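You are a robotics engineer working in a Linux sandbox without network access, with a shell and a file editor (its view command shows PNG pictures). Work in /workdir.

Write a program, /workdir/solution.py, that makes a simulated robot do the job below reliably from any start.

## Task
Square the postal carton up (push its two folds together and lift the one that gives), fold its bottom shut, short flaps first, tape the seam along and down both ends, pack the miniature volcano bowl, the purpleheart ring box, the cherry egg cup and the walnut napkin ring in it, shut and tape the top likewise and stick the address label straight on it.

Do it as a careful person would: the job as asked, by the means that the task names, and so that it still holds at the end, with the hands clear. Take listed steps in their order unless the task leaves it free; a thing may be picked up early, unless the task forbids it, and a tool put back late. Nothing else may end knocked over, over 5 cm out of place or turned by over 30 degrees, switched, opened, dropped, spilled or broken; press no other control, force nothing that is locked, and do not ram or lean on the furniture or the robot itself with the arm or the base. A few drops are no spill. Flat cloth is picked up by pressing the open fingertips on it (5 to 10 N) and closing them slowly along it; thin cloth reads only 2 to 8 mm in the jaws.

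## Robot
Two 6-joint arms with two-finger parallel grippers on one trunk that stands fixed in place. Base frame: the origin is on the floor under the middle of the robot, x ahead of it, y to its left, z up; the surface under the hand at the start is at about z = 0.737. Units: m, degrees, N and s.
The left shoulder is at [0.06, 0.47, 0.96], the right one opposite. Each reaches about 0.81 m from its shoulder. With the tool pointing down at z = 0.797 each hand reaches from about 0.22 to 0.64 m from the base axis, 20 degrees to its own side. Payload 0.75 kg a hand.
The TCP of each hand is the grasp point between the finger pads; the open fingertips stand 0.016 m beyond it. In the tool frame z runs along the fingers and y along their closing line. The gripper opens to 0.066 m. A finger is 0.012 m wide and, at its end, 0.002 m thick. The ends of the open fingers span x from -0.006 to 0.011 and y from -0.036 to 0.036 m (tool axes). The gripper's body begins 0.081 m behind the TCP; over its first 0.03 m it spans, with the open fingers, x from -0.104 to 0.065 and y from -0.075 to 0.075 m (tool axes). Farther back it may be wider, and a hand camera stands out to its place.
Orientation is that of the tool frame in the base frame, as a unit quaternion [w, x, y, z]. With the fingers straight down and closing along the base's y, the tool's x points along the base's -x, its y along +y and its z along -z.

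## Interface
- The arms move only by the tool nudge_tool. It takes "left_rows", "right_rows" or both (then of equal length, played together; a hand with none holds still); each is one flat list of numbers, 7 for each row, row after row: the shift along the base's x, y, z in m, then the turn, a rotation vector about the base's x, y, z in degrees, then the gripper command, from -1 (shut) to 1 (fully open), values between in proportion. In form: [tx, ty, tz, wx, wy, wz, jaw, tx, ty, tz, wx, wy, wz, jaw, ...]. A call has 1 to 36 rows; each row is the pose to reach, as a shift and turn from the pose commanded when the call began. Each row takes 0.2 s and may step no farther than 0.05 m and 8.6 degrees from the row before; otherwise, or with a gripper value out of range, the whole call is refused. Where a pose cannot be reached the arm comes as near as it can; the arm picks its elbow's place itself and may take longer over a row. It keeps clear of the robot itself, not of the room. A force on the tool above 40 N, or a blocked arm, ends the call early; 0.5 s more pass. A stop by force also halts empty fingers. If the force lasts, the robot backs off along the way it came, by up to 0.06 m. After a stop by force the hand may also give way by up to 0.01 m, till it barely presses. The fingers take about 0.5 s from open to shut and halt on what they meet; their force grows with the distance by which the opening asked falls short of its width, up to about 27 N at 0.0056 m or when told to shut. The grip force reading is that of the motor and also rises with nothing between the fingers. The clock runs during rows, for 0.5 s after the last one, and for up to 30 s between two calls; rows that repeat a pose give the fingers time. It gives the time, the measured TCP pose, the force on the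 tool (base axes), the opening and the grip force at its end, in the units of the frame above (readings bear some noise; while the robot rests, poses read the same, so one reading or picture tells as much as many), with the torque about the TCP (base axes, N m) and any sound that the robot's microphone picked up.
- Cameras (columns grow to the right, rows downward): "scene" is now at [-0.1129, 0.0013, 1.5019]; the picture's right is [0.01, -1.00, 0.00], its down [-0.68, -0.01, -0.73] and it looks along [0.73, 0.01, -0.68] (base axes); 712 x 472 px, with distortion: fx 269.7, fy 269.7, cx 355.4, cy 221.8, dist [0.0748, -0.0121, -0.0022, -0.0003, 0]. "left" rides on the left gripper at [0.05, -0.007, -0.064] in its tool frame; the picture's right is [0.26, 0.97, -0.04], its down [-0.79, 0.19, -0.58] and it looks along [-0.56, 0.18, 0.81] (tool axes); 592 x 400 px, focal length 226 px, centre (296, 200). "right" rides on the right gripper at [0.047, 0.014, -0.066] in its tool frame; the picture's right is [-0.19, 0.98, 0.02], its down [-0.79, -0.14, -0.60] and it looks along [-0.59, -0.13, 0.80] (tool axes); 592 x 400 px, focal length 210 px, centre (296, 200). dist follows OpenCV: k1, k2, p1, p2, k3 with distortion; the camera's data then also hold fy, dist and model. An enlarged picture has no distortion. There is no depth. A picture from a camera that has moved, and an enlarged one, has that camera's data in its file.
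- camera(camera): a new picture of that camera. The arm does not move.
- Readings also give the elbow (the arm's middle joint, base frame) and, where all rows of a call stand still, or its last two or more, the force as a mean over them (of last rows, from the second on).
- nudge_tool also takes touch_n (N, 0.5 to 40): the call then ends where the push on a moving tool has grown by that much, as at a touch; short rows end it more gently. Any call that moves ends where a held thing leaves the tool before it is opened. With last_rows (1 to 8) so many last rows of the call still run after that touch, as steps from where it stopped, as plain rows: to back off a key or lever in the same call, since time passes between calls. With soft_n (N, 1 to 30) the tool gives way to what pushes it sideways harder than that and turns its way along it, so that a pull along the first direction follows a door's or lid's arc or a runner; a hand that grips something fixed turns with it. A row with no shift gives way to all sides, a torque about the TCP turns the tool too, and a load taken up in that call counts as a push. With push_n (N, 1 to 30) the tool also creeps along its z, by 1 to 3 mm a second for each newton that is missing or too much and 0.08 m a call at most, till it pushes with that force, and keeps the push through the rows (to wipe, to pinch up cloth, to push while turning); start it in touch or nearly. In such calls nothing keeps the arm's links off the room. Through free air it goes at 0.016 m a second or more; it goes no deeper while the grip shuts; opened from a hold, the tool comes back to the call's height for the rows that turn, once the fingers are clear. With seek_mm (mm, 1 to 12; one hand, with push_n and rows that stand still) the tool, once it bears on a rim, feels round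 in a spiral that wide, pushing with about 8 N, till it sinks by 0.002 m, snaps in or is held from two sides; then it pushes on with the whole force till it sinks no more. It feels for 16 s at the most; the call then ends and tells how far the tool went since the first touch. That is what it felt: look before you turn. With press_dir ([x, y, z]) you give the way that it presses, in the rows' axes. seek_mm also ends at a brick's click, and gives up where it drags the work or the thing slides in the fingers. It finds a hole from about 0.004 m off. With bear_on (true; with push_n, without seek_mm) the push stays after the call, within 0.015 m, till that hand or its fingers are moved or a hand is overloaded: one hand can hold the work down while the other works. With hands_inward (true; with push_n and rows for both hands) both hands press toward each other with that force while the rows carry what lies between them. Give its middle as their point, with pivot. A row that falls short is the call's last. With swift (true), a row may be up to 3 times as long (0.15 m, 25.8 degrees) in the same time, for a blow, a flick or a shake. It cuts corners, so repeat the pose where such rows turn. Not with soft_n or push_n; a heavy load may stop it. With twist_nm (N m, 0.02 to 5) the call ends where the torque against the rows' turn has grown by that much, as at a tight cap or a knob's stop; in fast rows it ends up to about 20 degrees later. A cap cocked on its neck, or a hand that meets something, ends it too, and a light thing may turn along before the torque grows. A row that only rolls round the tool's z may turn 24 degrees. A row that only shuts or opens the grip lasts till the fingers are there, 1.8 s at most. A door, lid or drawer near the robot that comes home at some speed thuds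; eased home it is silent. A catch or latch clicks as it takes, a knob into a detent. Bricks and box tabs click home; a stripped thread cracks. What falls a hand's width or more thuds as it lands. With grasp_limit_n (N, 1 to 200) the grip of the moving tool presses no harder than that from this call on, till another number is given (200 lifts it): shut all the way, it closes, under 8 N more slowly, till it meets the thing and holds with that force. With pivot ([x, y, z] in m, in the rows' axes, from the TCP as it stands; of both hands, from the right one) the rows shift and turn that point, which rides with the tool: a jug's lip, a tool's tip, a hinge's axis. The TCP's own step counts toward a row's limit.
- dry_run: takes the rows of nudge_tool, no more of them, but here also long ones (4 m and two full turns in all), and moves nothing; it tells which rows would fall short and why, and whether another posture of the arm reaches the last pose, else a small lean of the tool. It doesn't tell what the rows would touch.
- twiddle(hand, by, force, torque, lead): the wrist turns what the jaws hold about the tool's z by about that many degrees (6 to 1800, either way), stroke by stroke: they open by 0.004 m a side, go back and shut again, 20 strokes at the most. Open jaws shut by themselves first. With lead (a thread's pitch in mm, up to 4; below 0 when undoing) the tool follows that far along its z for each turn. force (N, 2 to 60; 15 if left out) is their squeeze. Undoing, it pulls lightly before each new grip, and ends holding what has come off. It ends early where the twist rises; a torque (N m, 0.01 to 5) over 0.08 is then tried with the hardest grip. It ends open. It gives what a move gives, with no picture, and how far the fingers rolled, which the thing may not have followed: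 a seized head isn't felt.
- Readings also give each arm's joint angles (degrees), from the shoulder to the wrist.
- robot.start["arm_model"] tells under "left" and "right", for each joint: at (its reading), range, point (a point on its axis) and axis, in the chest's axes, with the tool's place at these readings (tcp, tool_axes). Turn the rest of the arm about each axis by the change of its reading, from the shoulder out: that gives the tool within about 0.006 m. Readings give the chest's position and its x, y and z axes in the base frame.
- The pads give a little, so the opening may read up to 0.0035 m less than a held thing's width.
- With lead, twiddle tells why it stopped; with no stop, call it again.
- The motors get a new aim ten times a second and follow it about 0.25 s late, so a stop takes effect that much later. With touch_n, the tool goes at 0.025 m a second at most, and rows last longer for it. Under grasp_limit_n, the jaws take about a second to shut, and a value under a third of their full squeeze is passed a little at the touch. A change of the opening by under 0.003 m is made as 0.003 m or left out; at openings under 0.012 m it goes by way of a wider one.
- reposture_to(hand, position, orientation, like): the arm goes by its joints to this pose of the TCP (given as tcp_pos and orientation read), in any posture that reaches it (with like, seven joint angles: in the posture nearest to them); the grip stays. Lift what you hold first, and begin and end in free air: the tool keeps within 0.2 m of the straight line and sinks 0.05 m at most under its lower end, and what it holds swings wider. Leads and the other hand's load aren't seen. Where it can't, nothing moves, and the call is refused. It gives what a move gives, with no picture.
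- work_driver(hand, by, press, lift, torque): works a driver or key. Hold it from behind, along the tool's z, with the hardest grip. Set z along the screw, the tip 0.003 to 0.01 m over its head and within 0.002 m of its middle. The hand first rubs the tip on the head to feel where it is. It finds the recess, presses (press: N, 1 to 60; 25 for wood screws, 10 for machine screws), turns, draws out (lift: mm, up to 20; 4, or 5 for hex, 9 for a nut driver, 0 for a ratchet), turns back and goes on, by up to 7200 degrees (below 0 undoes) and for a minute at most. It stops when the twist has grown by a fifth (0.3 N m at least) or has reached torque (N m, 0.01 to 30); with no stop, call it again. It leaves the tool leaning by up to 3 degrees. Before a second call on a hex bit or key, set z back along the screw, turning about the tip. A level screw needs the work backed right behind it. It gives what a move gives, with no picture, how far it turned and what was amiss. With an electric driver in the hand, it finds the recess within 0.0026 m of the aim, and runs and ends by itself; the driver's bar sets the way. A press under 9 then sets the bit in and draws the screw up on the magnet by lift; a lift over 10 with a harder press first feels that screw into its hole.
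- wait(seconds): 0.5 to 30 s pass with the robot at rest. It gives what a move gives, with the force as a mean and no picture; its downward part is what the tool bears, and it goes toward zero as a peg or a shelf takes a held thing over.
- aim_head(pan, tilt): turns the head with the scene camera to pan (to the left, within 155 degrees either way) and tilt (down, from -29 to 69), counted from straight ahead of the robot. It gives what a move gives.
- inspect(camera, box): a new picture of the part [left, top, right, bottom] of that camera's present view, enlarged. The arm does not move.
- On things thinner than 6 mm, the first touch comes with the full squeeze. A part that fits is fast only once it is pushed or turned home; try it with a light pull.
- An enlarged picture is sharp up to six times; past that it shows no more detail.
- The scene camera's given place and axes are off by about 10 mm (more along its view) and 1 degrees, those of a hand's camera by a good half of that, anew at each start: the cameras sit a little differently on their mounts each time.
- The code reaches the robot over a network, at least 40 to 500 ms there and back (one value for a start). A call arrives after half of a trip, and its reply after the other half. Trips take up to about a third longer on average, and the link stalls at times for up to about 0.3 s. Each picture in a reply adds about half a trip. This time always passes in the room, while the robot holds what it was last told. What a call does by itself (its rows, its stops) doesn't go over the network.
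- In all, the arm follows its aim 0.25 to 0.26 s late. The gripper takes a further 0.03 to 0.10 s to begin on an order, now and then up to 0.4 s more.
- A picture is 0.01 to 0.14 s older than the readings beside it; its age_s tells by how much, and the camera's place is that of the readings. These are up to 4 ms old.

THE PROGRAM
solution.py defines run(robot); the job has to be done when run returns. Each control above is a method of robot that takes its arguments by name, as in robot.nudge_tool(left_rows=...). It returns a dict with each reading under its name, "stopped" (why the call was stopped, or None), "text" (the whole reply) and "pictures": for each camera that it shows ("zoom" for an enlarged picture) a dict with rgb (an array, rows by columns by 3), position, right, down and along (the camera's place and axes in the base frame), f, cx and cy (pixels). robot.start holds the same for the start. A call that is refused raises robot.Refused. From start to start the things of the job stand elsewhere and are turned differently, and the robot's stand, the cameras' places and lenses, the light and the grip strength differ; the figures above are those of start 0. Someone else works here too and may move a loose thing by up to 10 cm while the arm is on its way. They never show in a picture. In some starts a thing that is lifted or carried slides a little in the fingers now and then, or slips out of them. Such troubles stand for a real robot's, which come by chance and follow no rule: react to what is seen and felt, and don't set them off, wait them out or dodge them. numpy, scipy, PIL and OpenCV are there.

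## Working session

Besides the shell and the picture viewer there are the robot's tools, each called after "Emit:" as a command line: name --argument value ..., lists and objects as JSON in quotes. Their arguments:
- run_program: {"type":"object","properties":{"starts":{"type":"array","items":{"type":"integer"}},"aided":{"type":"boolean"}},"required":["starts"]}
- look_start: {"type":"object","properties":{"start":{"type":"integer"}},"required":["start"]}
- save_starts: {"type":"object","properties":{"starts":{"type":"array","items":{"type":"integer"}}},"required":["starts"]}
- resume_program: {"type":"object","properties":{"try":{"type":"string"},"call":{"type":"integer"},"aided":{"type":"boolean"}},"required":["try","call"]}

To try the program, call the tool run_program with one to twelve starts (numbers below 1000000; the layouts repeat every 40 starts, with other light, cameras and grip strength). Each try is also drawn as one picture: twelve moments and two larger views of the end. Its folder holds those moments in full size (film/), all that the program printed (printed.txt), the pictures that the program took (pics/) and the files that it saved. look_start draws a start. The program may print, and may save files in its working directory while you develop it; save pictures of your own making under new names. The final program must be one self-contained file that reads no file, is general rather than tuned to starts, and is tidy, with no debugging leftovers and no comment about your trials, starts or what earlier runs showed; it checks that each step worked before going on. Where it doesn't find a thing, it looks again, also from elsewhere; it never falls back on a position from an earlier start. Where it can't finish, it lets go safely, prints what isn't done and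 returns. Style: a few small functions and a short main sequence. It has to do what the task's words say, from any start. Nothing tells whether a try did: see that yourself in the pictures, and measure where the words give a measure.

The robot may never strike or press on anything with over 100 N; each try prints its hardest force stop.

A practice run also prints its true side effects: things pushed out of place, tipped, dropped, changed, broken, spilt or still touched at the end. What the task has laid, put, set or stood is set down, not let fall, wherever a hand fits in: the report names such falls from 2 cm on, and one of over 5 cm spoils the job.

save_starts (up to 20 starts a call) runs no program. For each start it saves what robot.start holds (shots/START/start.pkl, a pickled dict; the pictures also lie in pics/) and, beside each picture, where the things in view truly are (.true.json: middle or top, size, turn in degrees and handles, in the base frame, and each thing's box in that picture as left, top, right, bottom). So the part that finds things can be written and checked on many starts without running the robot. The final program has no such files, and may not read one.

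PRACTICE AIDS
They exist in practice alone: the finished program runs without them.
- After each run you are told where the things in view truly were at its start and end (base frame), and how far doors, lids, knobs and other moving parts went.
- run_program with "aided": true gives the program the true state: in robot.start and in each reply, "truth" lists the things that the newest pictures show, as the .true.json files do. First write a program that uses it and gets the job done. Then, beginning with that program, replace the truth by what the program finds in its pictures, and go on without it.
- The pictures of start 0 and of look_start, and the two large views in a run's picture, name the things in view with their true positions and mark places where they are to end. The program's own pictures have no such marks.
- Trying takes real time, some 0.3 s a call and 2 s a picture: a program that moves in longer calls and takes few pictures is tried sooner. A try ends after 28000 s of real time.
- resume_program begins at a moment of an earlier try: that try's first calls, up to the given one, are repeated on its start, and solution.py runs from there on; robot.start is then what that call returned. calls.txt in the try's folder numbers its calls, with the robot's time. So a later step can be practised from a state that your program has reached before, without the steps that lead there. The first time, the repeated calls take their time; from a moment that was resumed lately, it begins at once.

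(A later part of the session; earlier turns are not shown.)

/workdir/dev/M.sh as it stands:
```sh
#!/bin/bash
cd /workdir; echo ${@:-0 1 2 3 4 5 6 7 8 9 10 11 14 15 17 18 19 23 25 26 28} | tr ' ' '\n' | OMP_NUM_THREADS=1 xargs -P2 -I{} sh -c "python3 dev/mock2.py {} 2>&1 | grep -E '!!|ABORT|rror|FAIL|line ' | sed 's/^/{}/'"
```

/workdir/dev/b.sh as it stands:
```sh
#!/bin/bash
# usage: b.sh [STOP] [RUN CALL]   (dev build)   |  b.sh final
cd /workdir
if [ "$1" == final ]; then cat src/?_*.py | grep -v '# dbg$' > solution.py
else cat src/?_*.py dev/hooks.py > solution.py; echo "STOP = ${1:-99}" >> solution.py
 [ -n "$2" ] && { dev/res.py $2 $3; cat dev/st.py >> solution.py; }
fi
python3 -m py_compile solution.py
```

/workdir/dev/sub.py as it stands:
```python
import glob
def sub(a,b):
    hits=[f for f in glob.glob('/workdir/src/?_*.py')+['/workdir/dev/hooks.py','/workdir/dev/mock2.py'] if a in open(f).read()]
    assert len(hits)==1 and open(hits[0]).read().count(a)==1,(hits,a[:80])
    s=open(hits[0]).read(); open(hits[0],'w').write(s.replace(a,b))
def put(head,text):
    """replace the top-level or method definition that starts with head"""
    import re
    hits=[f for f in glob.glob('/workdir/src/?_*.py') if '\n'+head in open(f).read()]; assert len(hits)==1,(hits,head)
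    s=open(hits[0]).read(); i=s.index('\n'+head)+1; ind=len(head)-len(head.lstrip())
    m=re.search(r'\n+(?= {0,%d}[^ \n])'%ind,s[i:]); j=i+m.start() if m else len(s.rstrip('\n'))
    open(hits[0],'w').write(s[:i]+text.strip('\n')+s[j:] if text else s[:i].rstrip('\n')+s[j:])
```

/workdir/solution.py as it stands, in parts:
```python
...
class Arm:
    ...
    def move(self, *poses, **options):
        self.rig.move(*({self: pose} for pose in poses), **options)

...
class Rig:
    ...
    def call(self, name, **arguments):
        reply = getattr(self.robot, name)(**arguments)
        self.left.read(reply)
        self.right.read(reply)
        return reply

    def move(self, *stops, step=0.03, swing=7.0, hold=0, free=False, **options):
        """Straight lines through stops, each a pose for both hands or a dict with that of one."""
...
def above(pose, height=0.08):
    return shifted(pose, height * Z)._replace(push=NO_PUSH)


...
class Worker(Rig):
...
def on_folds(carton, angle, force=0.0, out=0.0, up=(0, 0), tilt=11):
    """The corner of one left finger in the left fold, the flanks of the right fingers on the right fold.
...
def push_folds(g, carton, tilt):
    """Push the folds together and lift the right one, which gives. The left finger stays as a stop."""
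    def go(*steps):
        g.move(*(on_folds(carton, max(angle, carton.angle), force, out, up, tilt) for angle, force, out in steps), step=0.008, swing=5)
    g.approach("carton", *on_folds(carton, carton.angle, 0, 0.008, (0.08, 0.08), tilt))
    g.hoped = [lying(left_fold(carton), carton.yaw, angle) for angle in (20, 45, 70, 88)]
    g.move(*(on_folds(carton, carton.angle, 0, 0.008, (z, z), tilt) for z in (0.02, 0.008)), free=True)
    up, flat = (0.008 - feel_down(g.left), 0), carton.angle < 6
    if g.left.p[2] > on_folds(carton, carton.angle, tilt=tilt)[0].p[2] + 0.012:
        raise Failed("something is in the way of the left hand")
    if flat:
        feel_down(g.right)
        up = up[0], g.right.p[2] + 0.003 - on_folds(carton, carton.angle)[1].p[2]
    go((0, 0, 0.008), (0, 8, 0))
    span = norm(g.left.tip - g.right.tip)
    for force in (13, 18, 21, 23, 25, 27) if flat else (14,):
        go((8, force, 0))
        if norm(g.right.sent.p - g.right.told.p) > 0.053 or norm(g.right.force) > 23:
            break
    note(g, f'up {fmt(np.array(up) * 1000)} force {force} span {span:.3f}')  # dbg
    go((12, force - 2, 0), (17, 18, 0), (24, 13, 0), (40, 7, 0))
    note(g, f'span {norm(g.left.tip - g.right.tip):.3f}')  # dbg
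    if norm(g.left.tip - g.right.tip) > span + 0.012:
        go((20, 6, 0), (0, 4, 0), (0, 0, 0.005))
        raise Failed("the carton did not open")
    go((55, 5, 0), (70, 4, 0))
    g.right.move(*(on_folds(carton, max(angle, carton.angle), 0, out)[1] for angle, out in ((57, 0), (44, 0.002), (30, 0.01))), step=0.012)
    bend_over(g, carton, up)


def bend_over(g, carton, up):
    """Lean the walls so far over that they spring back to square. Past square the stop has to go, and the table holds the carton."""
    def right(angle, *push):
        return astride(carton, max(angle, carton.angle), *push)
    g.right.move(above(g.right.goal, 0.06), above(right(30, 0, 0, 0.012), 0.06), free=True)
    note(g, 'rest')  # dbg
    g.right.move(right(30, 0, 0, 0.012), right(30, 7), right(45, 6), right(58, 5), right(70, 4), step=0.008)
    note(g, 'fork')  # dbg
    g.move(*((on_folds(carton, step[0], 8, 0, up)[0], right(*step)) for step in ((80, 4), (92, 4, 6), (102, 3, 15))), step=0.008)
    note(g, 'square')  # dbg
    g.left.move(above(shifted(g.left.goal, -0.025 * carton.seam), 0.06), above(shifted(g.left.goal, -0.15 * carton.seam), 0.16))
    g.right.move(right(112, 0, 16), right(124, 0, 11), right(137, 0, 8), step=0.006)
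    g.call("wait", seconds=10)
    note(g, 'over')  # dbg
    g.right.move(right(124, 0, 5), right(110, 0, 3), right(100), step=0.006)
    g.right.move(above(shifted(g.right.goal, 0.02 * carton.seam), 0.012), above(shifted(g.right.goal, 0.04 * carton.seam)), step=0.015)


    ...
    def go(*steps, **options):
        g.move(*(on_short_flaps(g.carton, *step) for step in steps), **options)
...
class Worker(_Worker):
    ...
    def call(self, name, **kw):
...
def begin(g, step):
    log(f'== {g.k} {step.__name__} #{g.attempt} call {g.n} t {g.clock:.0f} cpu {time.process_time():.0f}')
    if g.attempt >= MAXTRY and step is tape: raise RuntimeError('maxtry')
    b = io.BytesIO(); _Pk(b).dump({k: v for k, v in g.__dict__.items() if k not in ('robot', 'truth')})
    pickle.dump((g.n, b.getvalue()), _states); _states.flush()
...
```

```bash
cd /workdir; cp -r /tmp/src_092 dev/src_092; for s in 23 41 11 21 26 56 47 50 3 29; do echo "#### $s"; grep -E " (rest|fork|square|over):|FAILED|^== " runs/096_start$s/log.txt | head -7 | cut -c1-150; done
```

```text
#### 23
== 0 square_up #0 call 122 t 179 cpu 24
  183 rest: 370 -138 748 yaw -91 tilt 0 a 19  | l 0 1 5 F 1 1 2 g 66 | r -2 1 -1 F 5 0 -1 g 66
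  185 fork: 370 -138 748 yaw -91 tilt 0 a 18  | l 0 1 5 F 1 0 2 g 66 | r -1 4 2 F 1 -0 -3 g 66
  187 square: 371 -139 748 yaw -91 tilt 0 a 18  | l -0 -2 5 F -0 1 7 g 66 | r -8 -2 -15 F -4 -3 0 g 66
  191 over: 371 -139 748 yaw -91 tilt 0 a 18  | l -3 3 -5 F 1 -2 -3 g 66 | r -0 -6 -10 F -4 -3 1 g 66
== 0 square_up #1 call 195 t 325 cpu 37
  213 rest: 375 -133 748 yaw -89 tilt 0 a 21  | l 4 3 5 F 1 1 3 g 66 | r 0 2 -1 F 4 1 -1 g 66
#### 41
== 0 square_up #0 call 128 t 190 cpu 23
  207 rest: 355 -36 746 yaw -86 tilt 1 a 18  | l 3 4 3 F -5 10 15 g 66 | r 0 -1 -2 F 4 2 -1 g 66
  209 fork: 356 -35 747 yaw -86 tilt 1 a 18  | l 4 4 3 F -4 11 15 g 66 | r -4 7 3 F -3 -4 -0 g 66
  211 square: 358 -38 747 yaw -87 tilt 2 a 18  | l 6 1 4 F 0 4 9 g 66 | r -11 -3 -21 F -4 -4 1 g 66
  215 over: 358 -38 744 yaw -87 tilt 0 a 18  | l -1 2 -4 F 4 -2 -2 g 66 | r -4 -5 -14 F -3 -4 1 g 66
== 0 square_up #1 call 219 t 373 cpu 42
  236 rest: 351 -30 744 yaw -87 tilt 0 a 20  | l 4 5 3 F -3 11 16 g 66 | r 0 3 -1 F 3 2 -1 g 66
#### 11
== 0 square_up #0 call 128 t 197 cpu 25
  205 rest: 373 -90 744 yaw -91 tilt 1 a 19  | l 2 1 5 F -0 2 2 g 66 | r 1 1 0 F 4 2 -2 g 66
  207 fork: 373 -90 744 yaw -91 tilt 1 a 18  | l 2 1 5 F 0 2 2 g 66 | r -2 7 3 F -4 -3 0 g 66
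  209 square: 373 -94 744 yaw -91 tilt 1 a 18  | l 2 -3 5 F 0 -1 5 g 66 | r -8 -3 -18 F -3 -4 1 g 66
  213 over: 373 -94 742 yaw -91 tilt 0 a 18  | l 0 0 -3 F 3 -2 -4 g 66 | r -3 -4 -12 F -3 -4 1 g 66
== 0 square_up #1 call 217 t 384 cpu 40
  235 rest: 374 -89 744 yaw -91 tilt 1 a 20  | l 5 1 5 F 1 0 1 g 66 | r 1 0 1 F 5 1 -1 g 66
#### 21
== 0 square_up #0 call 126 t 244 cpu 24
  213 rest: 420 -90 750 yaw -101 tilt 1 a 19  | l 6 1 2 F 4 -3 -2 g 66 | r 1 0 0 F 6 2 -2 g 66
  215 fork: 421 -90 750 yaw -101 tilt 1 a 18  | l 7 1 2 F 4 -1 -1 g 66 | r 0 6 4 F -5 -3 -0 g 66
  217 square: 418 -97 750 yaw -101 tilt 1 a 18  | l 2 -4 2 F 0 1 5 g 66 | r -8 -3 -20 F -5 -4 1 g 66
  221 over: 418 -97 748 yaw -101 tilt 0 a 19  | l 3 -1 0 F 5 -2 -2 g 66 | r -1 -5 -12 F -5 -4 1 g 66
== 0 square_up #1 call 225 t 500 cpu 38
  243 rest: 416 -89 748 yaw -101 tilt 0 a 21  | l 10 2 7 F 2 1 1 g 66 | r -0 1 -0 F 4 1 -2 g 66
#### 26
== 0 square_up #0 call 128 t 192 cpu 24
  199 FAILED the carton did not open @1081: 377 -173 743 yaw -93 tilt 0 a 3  | l 3 -4 4 F 4 -7 -1 g 66 | r -0 0 -1 F 1 2 0 g 43
== 0 square_up #1 call 207 t 338 cpu 39
  243 rest: 363 -181 745 yaw -91 tilt 1 a 20  | l 2 -3 7 F 1 -2 -1 g 66 | r 0 1 -1 F 5 1 -2 g 66
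  245 fork: 363 -181 745 yaw -91 tilt 1 a 18  | l 2 -3 7 F 2 -2 -0 g 66 | r -1 6 3 F 0 -1 -4 g 66
  247 square: 363 -184 745 yaw -91 tilt 1 a 18  | l 3 -4 7 F -0 0 6 g 66 | r -9 -1 -13 F -3 -2 1 g 66
  251 over: 363 -184 743 yaw -91 tilt 0 a 18  | l 1 1 -1 F 2 -3 -2 g 66 | r -3 -3 -9 F -4 -3 2 g 66
#### 56
== 0 square_up #0 call 126 t 191 cpu 24
  183 rest: 363 -120 752 yaw -90 tilt 1 a 19  | l 2 -0 1 F 3 -2 -3 g 66 | r 0 1 -1 F 4 1 -2 g 66
  185 fork: 363 -120 752 yaw -90 tilt 1 a 18  | l 2 -0 1 F 4 -2 -3 g 66 | r -1 6 3 F -0 -0 -4 g 66
  187 square: 363 -123 750 yaw -89 tilt 0 a 18  | l 2 -2 1 F -1 0 4 g 66 | r -7 -2 -16 F -4 -4 -1 g 66
  191 over: 363 -123 750 yaw -89 tilt 0 a 18  | l 1 0 1 F 4 -3 -2 g 66 | r -2 -5 -9 F -4 -5 1 g 66
== 0 square_up #1 call 195 t 344 cpu 39
  212 rest: 364 -119 752 yaw -89 tilt 1 a 21  | l 2 -0 3 F 1 0 -1 g 66 | r -1 3 -0 F 4 0 -1 g 66
#### 47
== 0 square_up #0 call 129 t 220 cpu 24
  140 FAILED a thing slipped from the hand @1076: 473 -124 737 yaw -75 tilt 0 a 2  | l 1 2 -0 F -0 -1 -0 g 0
== 0 square_up #1 call 148 t 276 cpu 29
  204 rest: 406 -145 739 yaw -86 tilt 1 a 20  | l 5 -2 10 F 1 -1 3 g 66 | r 1 1 -4 F 5 0 -2 g 66
  206 fork: 406 -145 739 yaw -86 tilt 1 a 18  | l 5 -2 10 F 0 -1 3 g 66 | r 2 10 5 F -1 -1 -4 g 66
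  208 square: 405 -148 740 yaw -86 tilt 1 a 18  | l 3 -5 11 F 0 -1 7 g 66 | r -4 2 -11 F -5 -2 1 g 66
  212 over: 405 -148 737 yaw -86 tilt 0 a 18  | l -1 2 -3 F 3 -2 -3 g 66 | r 5 -3 -5 F -5 -3 -0 g 66
#### 50
== 0 square_up #0 call 126 t 228 cpu 25
  180 rest: 383 -144 749 yaw -87 tilt 0 a 2  | l 0 -4 11 F 2 -3 2 g 66 | r 0 -1 -1 F 4 0 -1 g 66
  182 fork: 383 -144 749 yaw -87 tilt 0 a 2  | l 0 -4 11 F 1 -3 4 g 66 | r -0 7 1 F -1 -1 -3 g 66
  184 square: 384 -144 749 yaw -87 tilt 0 a 2  | l 5 -4 12 F 1 -1 8 g 66 | r -6 -1 -14 F -3 -3 0 g 66
  188 over: 384 -144 749 yaw -87 tilt 0 a 2  | l 1 3 -3 F 4 -3 -4 g 66 | r 0 -4 -8 F -2 -2 1 g 66
== 0 square_up #1 call 192 t 403 cpu 38
  236 rest: 383 -136 749 yaw -88 tilt 0 a 20  | l 3 2 4 F 2 -2 -2 g 66 | r -0 2 2 F 5 1 -2 g 66
#### 3
== 0 square_up #0 call 126 t 182 cpu 24
  220 rest: 390 -154 744 yaw -86 tilt 0 a 19  | l 4 0 2 F 3 -3 -3 g 66 | r 1 0 0 F 6 1 -1 g 66
  222 fork: 390 -152 744 yaw -86 tilt 0 a 16  | l 4 0 2 F 3 -4 -3 g 66 | r -1 7 0 F -1 -0 -5 g 66
  224 square: 390 -153 744 yaw -86 tilt 0 a 16  | l 3 -3 4 F 1 0 4 g 66 | r -9 -1 -17 F -4 -2 1 g 66
  228 over: 390 -153 744 yaw -86 tilt 0 a 16  | l 0 -1 -0 F 3 -3 -3 g 66 | r -3 -6 -13 F -3 -3 2 g 66
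== 0 square_up #1 call 232 t 370 cpu 39
  251 rest: 387 -149 744 yaw -86 tilt 0 a 20  | l 1 1 5 F 1 -2 -0 g 66 | r 1 3 1 F 5 -0 -2 g 66
#### 29
== 0 square_up #0 call 130 t 194 cpu 25
  248 rest: 358 -163 739 yaw -86 tilt 1 a 20  | l 6 -0 10 F 2 -1 2 g 66 | r -0 2 -1 F 5 0 -2 g 66
  250 fork: 358 -163 739 yaw -86 tilt 1 a 18  | l 6 -0 10 F 2 -0 2 g 66 | r -1 7 4 F -1 -1 -3 g 66
  252 square: 359 -167 740 yaw -86 tilt 1 a 19  | l 2 -4 11 F 1 -2 6 g 66 | r -8 -1 -12 F -4 -3 1 g 66
  256 over: 359 -167 737 yaw -86 tilt 0 a 19  | l 1 2 -1 F 4 -3 -3 g 66 | r -3 -5 -6 F -3 -3 2 g 66
== 0 square_up #1 call 260 t 440 cpu 45
  280 rest: 360 -168 739 yaw -87 tilt 1 a 22  | l 5 -6 11 F 2 -3 1 g 66 | r 1 2 1 F 6 -1 -1 g 66
```

```bash
cd /workdir; grep -vE "search|ring|cup|bowl" runs/096_start22/log.txt | sed -n 5,45p | cut -c1-150
```

```text
  109 label feeder 0.81 543 116 1 | e -1 -4 yaw -89
  111 screw rack 0.55 464 303 1 | e -0 -3 yaw -89
table edge 230 -1
table e 1.2
== 0 square_up #0 call 129 t 217 cpu 24
  place 351 -160 -89 -> 351 -160 -89 bench 400 -125 740
  137 grip: 273 136 750 yaw 80 tilt 0 z -1 22 tip 277 137 5 | l -2 3 -1 F 0 1 1 g 41
  142 put: 278 203 750 yaw 59 tilt 0 z -1 22 tip 283 203 5 | l 1 1 -1 F -0 -0 4 g 41
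  154 grip: 322 65 755 yaw -55 tilt 0 z -1 32 tip 325 62 10 | l 0 -1 0 F -0 -1 1 g 48
  159 put: 279 286 756 yaw -56 tilt 0 z -0 32 tip 283 284 10 | l 0 1 0 F 1 -0 2 g 48
  175 grip: 452 46 760 yaw -99 tilt 0 z -1 41 tip 457 48 9 | l -0 3 -3 F -2 2 2 g 44
  180 put: 356 181 764 yaw -99 tilt 1 z 3 45 tip 361 184 13 | l 0 1 0 F -0 -0 2 g 44
  186 carton 0.33 351 -164 -89 2 0 0 -0 0 | e -80 -6 yaw -89 tilt 0 a 2 
  204 up -4 2 force 27 span 0.341: 432 -73 741 yaw -89 tilt 0 a 7  | l 5 -2 4 F -2 16 6 g 66 | r 3 14 0 F -0 -20 -1 g 43
  206 span 0.356: 429 -72 757 yaw -89 tilt 9 a 14  | l 2 -0 3 F -6 8 9 g 65 | r 4 -2 -1 F -1 -10 -1 g 43
  208 FAILED the carton did not open @1081: 432 -75 741 yaw -90 tilt 0 a 2  | l 6 -3 4 F 5 -5 0 g 66 | r -1 -1 -1 F 1 1 1 g 43
  216 carton 0.38 347 -150 -90 6 -0 -0 -0 -0 | e ? yaw -90 tilt 0 a -1 
== 0 square_up #1 call 216 t 381 cpu 36
  place 347 -150 -90 -> 347 -150 -90 bench 400 -125 740
  218 carton 0.31 350 -151 -89 -0 -0 -0 -0 -0 | e -82 -1 yaw -90 tilt 0 a 2 
  219 FAILED the carton was moved @1081: 432 -75 741 yaw -90 tilt 0 a 2  | l 0 -0 -1 F -3 4 0 g 66 | r -1 -2 -1 F 1 0 2 g 43
  227 carton 0.34 349 -151 -91 4 -0 0 0 -0 | e ? yaw -90 tilt 0 a -1 
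== 0 square_up #2 call 227 t 405 cpu 39
  place 349 -151 -91 -> 349 -151 -91 bench 400 -125 740
  229 carton 0.35 351 -152 -91 4 -0 0 0 -0 | e -81 -2 yaw -90 tilt 0 a 2 
  248 up -2 -5 force 27 span 0.342: 437 -68 741 yaw -91 tilt 0 a 5  | l 2 -2 2 F -4 21 7 g 66 | r 1 13 -1 F 1 -22 -1 g 43
  250 span 0.358: 434 -65 756 yaw -91 tilt 8 a 12  | l 0 1 1 F -5 10 8 g 66 | r 0 -4 -4 F -0 -11 -0 g 43
  252 FAILED the carton did not open @1081: 438 -70 741 yaw -91 tilt 0 a 2  | l 1 -4 2 F 3 -4 -2 g 66 | r 0 1 -0 F -0 1 2 g 43
  260 carton 0.36 347 -142 -92 9 0 0 0 -0 | e ? yaw -91 tilt 0 a -1 
== 0 square_up #3 call 260 t 459 cpu 43
  place 347 -143 -92 -> 347 -143 -92 bench 400 -125 740
  269 grip: 357 180 760 yaw -99 tilt 0 z -1 41 tip 354 179 11 | l -1 1 -1 F 0 0 3 g 45
  274 put: 380 182 761 yaw -98 tilt 0 z -0 42 tip 377 181 12 | l 0 1 -0 F 1 0 2 g 45
  281 carton 0.32 348 -143 -92 8 0 -0 0 -0 | e -88 2 yaw -91 tilt 0 a 2 
  289 up -2 0 force 14 span 0.339: 438 -70 741 yaw -91 tilt 0 a 2  | l -3 -10 4 F -3 5 2 g 66 | r 0 20 3 F -3 -2 2 g 43
  291 span 0.338: 435 -71 741 yaw -90 tilt 0 a 2  | l -2 -5 1 F -3 3 2 g 66 | r -3 10 -4 F -1 -1 -2 g 43
  295 rest: 435 -71 741 yaw -90 tilt 0 a 2  | l 3 -0 1 F 2 -2 -1 g 66 | r 1 -0 -4 F 4 2 -2 g 66
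  297 fork: 435 -71 741 yaw -90 tilt 0 a 2  | l 3 -0 1 F 2 -2 0 g 66 | r -1 5 3 F -3 -3 -0 g 66
  299 square: 435 -71 741 yaw -90 tilt 0 a 2  | l 3 -1 2 F -1 3 8 g 66 | r -7 -4 -19 F -4 -3 1 g 66
  303 over: 435 -71 741 yaw -90 tilt 0 a 2  | l 1 0 -1 F 3 -1 -2 g 66 | r -3 -5 -12 F -4 -3 1 g 66
  307 carton 0.36 348 -147 -90 3 0 -0 0 -0 | e ? yaw -90 tilt 0 a -1 
```

```bash
cd /workdir; for s in 23 41 11 50 3 29; do echo "#### $s"; grep -E " (rest|fork|square|over):|FAILED|^== |  ! " runs/096_start$s/log.txt | grep -vE "a (1[5-9]|2) " | cut -c1-135 | head -12; done; grep -E "span" runs/096_start50/log.txt | head -2 | cut -c1-150; grep -h "passed its limit" -B1 runs/096_start{21,56,47}/log.txt | cut -c1-150
```

```text
#### 23
== 0 square_up #0 call 122 t 179 cpu 24
== 0 square_up #1 call 195 t 325 cpu 37
  213 rest: 375 -133 748 yaw -89 tilt 0 a 21  | l 4 3 5 F 1 1 3 g 66 | r 0 2 -1 F 4 1 -1 g 66
  215 fork: 385 -128 748 yaw -87 tilt 0 a 65  | l 10 7 4 F 0 8 6 g 66 | r 12 -11 19 F -9 -18 24 g 66
  217 square: 388 -130 748 yaw -89 tilt 0 a 104  | l 15 8 5 F -0 8 8 g 66 | r 6 15 27 F -5 -3 36 g 63
  221 over: 392 -141 748 yaw -89 tilt 0 a 135  | l -3 1 -2 F 4 -3 -3 g 66 | r 6 -2 8 F -5 -9 22 g 65
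== 1 run #1 call 225 t 390 cpu 42
#### 41
== 0 square_up #0 call 128 t 190 cpu 23
== 0 square_up #1 call 219 t 373 cpu 42
  236 rest: 351 -30 744 yaw -87 tilt 0 a 20  | l 4 5 3 F -3 11 16 g 66 | r 0 3 -1 F 3 2 -1 g 66
  238 fork: 358 -29 744 yaw -83 tilt 0 a 66  | l 5 5 3 F -6 13 16 g 66 | r 18 -10 22 F -8 -20 29 g 66
  240 square: 360 -30 744 yaw -83 tilt 0 a 104  | l 7 7 4 F -3 13 17 g 66 | r 9 14 28 F 0 0 31 g 63
  244 over: 367 -50 744 yaw -82 tilt 0 a 135  | l -3 1 -4 F 3 -1 -2 g 66 | r 13 -1 22 F -6 -12 30 g 65
== 1 run #1 call 248 t 438 cpu 46
#### 11
== 0 square_up #0 call 128 t 197 cpu 25
== 0 square_up #1 call 217 t 384 cpu 40
  235 rest: 374 -89 744 yaw -91 tilt 1 a 20  | l 5 1 5 F 1 0 1 g 66 | r 1 0 1 F 5 1 -1 g 66
== 0 square_up #2 call 247 t 452 cpu 45
  264 rest: 373 -91 744 yaw -91 tilt 1 a 22  | l 2 -0 2 F 2 -0 -0 g 66 | r 0 1 -1 F 5 3 -0 g 66
== 0 square_up #3 call 276 t 519 cpu 50
  294 rest: 368 -89 744 yaw -90 tilt 1 a 23  | l 4 1 4 F -1 2 4 g 66 | r 0 1 -1 F 5 2 -1 g 66
  296 fork: 377 -83 745 yaw -89 tilt 2 a 66  | l 12 7 4 F -3 10 7 g 65 | r 13 -8 21 F -8 -20 31 g 66
  298 square: 377 -84 746 yaw -89 tilt 2 a 101  | l 12 7 4 F -3 13 12 g 65 | r 11 7 28 F -4 -8 37 g 63
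  ! 300 stopped in row 14 (right hand): the force on the tool passed its limit at 41 N (the readings are from after the stop)
  302 FAILED a move was cut short @1081: 379 -121 742 yaw -89 tilt 0 a 135  | l 3 0 -3 F -1 -0 0 g 66 | r -0 -0 0 F -1 0 2 g 66
== 0 square_up #4 call 312 t 582 cpu 70
#### 50
== 0 square_up #0 call 126 t 228 cpu 25
== 0 square_up #1 call 192 t 403 cpu 38
  236 rest: 383 -136 749 yaw -88 tilt 0 a 20  | l 3 2 4 F 2 -2 -2 g 66 | r -0 2 2 F 5 1 -2 g 66
  238 fork: 390 -132 749 yaw -86 tilt 0 a 62  | l 8 8 4 F -2 11 6 g 65 | r 14 -13 19 F -8 -17 22 g 66
  240 square: 389 -137 749 yaw -86 tilt 0 a 104 bl3 | l 14 7 4 F 1 6 5 g 66 | r 8 15 29 F -3 -0 36 g 63
  ! 242 stopped in row 13 (right hand): the force on the tool passed its limit at 40 N (the readings are from after the stop)
  244 FAILED a move was cut short @1081: 395 -184 749 yaw -88 tilt 0 a 135  | l 2 2 1 F -1 0 0 g 66 | r 0 0 1 F 3 2 2 g 66
== 0 square_up #2 call 254 t 518 cpu 58
  263 FAILED the napkin ring was not found @1076: 
== 0 square_up #3 call 271 t 560 cpu 62
  280 FAILED the napkin ring was not found @1076: 
== 0 square_up #4 call 288 t 586 cpu 67
#### 3
== 0 square_up #0 call 126 t 182 cpu 24
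== 0 square_up #1 call 232 t 370 cpu 39
  251 rest: 387 -149 744 yaw -86 tilt 0 a 20  | l 1 1 5 F 1 -2 -0 g 66 | r 1 3 1 F 5 -0 -2 g 66
  253 fork: 396 -143 744 yaw -84 tilt 0 a 62  | l 7 5 4 F -0 6 3 g 66 | r 13 -13 18 F -7 -15 19 g 66
  255 square: 397 -145 744 yaw -84 tilt 0 a 104  | l 16 7 5 F 1 8 8 g 66 | r 6 16 27 F -4 1 36 g 62
  ! 257 stopped in row 14 (right hand): the force on the tool passed its limit at 42 N (the readings are from after the stop)
  259 FAILED a move was cut short @1081: 405 -191 744 yaw -85 tilt 0 a 135  | l -2 1 -0 F -1 1 0 g 66 | r 0 0 0 F -1 -1 2 g 66
== 0 square_up #2 call 269 t 429 cpu 56
  297 FAILED the carton was moved @1079: 426 -415 851 yaw -63 tilt 88 a 92 
== 0 square_up #3 call 305 t 494 cpu 66
  ! 306 stopped in row 7 (right hand): the force on the tool passed its limit at 48 N (the readings are from after the stop)
  309 FAILED a move was cut short @1079: 424 -411 851 yaw 117 tilt 90 a 90  | l -0 1 1 F -4 0 -2 g 20 | r 1 1 -1 F 5 2 1 g 20
#### 29
== 0 square_up #0 call 130 t 194 cpu 25
  248 rest: 358 -163 739 yaw -86 tilt 1 a 20  | l 6 -0 10 F 2 -1 2 g 66 | r -0 2 -1 F 5 0 -2 g 66
== 0 square_up #1 call 260 t 440 cpu 45
  280 rest: 360 -168 739 yaw -87 tilt 1 a 22  | l 5 -6 11 F 2 -3 1 g 66 | r 1 2 1 F 6 -1 -1 g 66
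== 0 square_up #2 call 292 t 509 cpu 50
  311 rest: 355 -168 739 yaw -85 tilt 1 a 22  | l 3 -1 8 F 0 -1 0 g 66 | r 1 -1 -1 F 4 -0 -2 g 66
== 0 square_up #3 call 323 t 578 cpu 54
  343 rest: 355 -169 739 yaw -85 tilt 1 a 24  | l 9 -4 11 F 2 -2 3 g 66 | r 1 0 -1 F 5 1 -2 g 66
== 0 square_up #4 call 355 t 648 cpu 59
  372 rest: 357 -169 739 yaw -86 tilt 1 a 24  | l 4 -0 3 F 2 -3 0 g 66 | r 0 -0 -2 F 5 -0 -1 g 66
  374 fork: 364 -164 740 yaw -83 tilt 2 a 66  | l 10 4 3 F 0 5 3 g 66 | r 16 -13 20 F -4 -15 22 g 66
  ! 375 stopped in row 10 (right hand): the force on the tool passed its limit at 41 N (the readings are from after the stop)
  174 up -4 0 force 27 span 0.348: 379 -166 753 yaw -86 tilt 3 a 2  | l 10 -0 7 F -8 25 6 g 66 | r 1 6 -0 F 2 -24 -0 g 43
  176 span 0.331: 381 -145 749 yaw -87 tilt 0 a 2  | l -3 -10 11 F -5 4 4 g 65 | r -1 11 -1 F 0 -1 -4 g 43
  245 fork: 420 -88 753 yaw -100 tilt 3 a 61 bl2 | l 11 4 7 F 2 3 1 g 66 | r 4 -1 4 F -7 -9 3 g 66
  ! 246 stopped in row 11 (right hand): the force on the tool passed its limit at 41 N (the readings are from after the stop)
--
  303 fork: 364 -112 756 yaw -87 tilt 4 a 63  | l 8 3 5 F 2 3 6 g 66 | r 5 1 7 F -1 -7 1 g 66
  ! 304 stopped in row 11 (right hand): the force on the tool passed its limit at 42 N (the readings are from after the stop)
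--
  266 fork: 408 -140 747 yaw -84 tilt 6 a 60  | l 5 2 6 F 0 2 1 g 66 | r 10 1 10 F -0 -5 -1 g 66
  ! 267 stopped in row 11 (right hand): the force on the tool passed its limit at 40 N (the readings are from after the stop)
```

```bash
cd /workdir/dev; cat > e_tmp.py <<'E'
from sub import *
sub('''    go((55, 5, 0), (70, 4, 0))
    g.right.move(*(on_folds(carton, max(angle, carton.angle), 0, out)[1] for angle, out in ((57, 0), (44, 0.002), (30, 0.01))), step=0.012)
''','''    go((55, 5, 0), (70, 4, 0), (80, 4, 0))
    g.call("wait", seconds=5)
    g.right.move(*(on_folds(carton, max(angle, carton.angle), 0, out)[1] for angle, out in ((62, 0), (45, 0.002), (28, 0.01))), step=0.012)
''')
sub('''    g.right.move(above(g.right.goal, 0.06), above(right(30, 0, 0, 0.012), 0.06), free=True)''','''    g.right.move(above(g.right.goal, 0.07), above(right(25, 0, 0, 0.01), 0.08), free=True)''')
sub('''    g.right.move(right(30, 0, 0, 0.012), right(30, 7), right(45, 6), right(58, 5), right(70, 4), step=0.008)''',
'''    g.right.move(right(25, 0, 0, 0.01), right(25, 11), right(40, 10), right(55, 7), right(68, 5), right(80, 4), step=0.008)''')
sub('''for step in ((80, 4), (92, 4, 6), (102, 3, 15))''','''for step in ((92, 4, 6), (102, 3, 15))''')
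sub('''if g.attempt >= MAXTRY and step is tape''','''if g.attempt >= MAXTRY and step in (tape, square_up)''')
E
python3 e_tmp.py; cd ..; dev/b.sh 1; echo "MAXTRY = 2" >> solution.py; dev/M.sh 1 11
```

```text
(no output)
```

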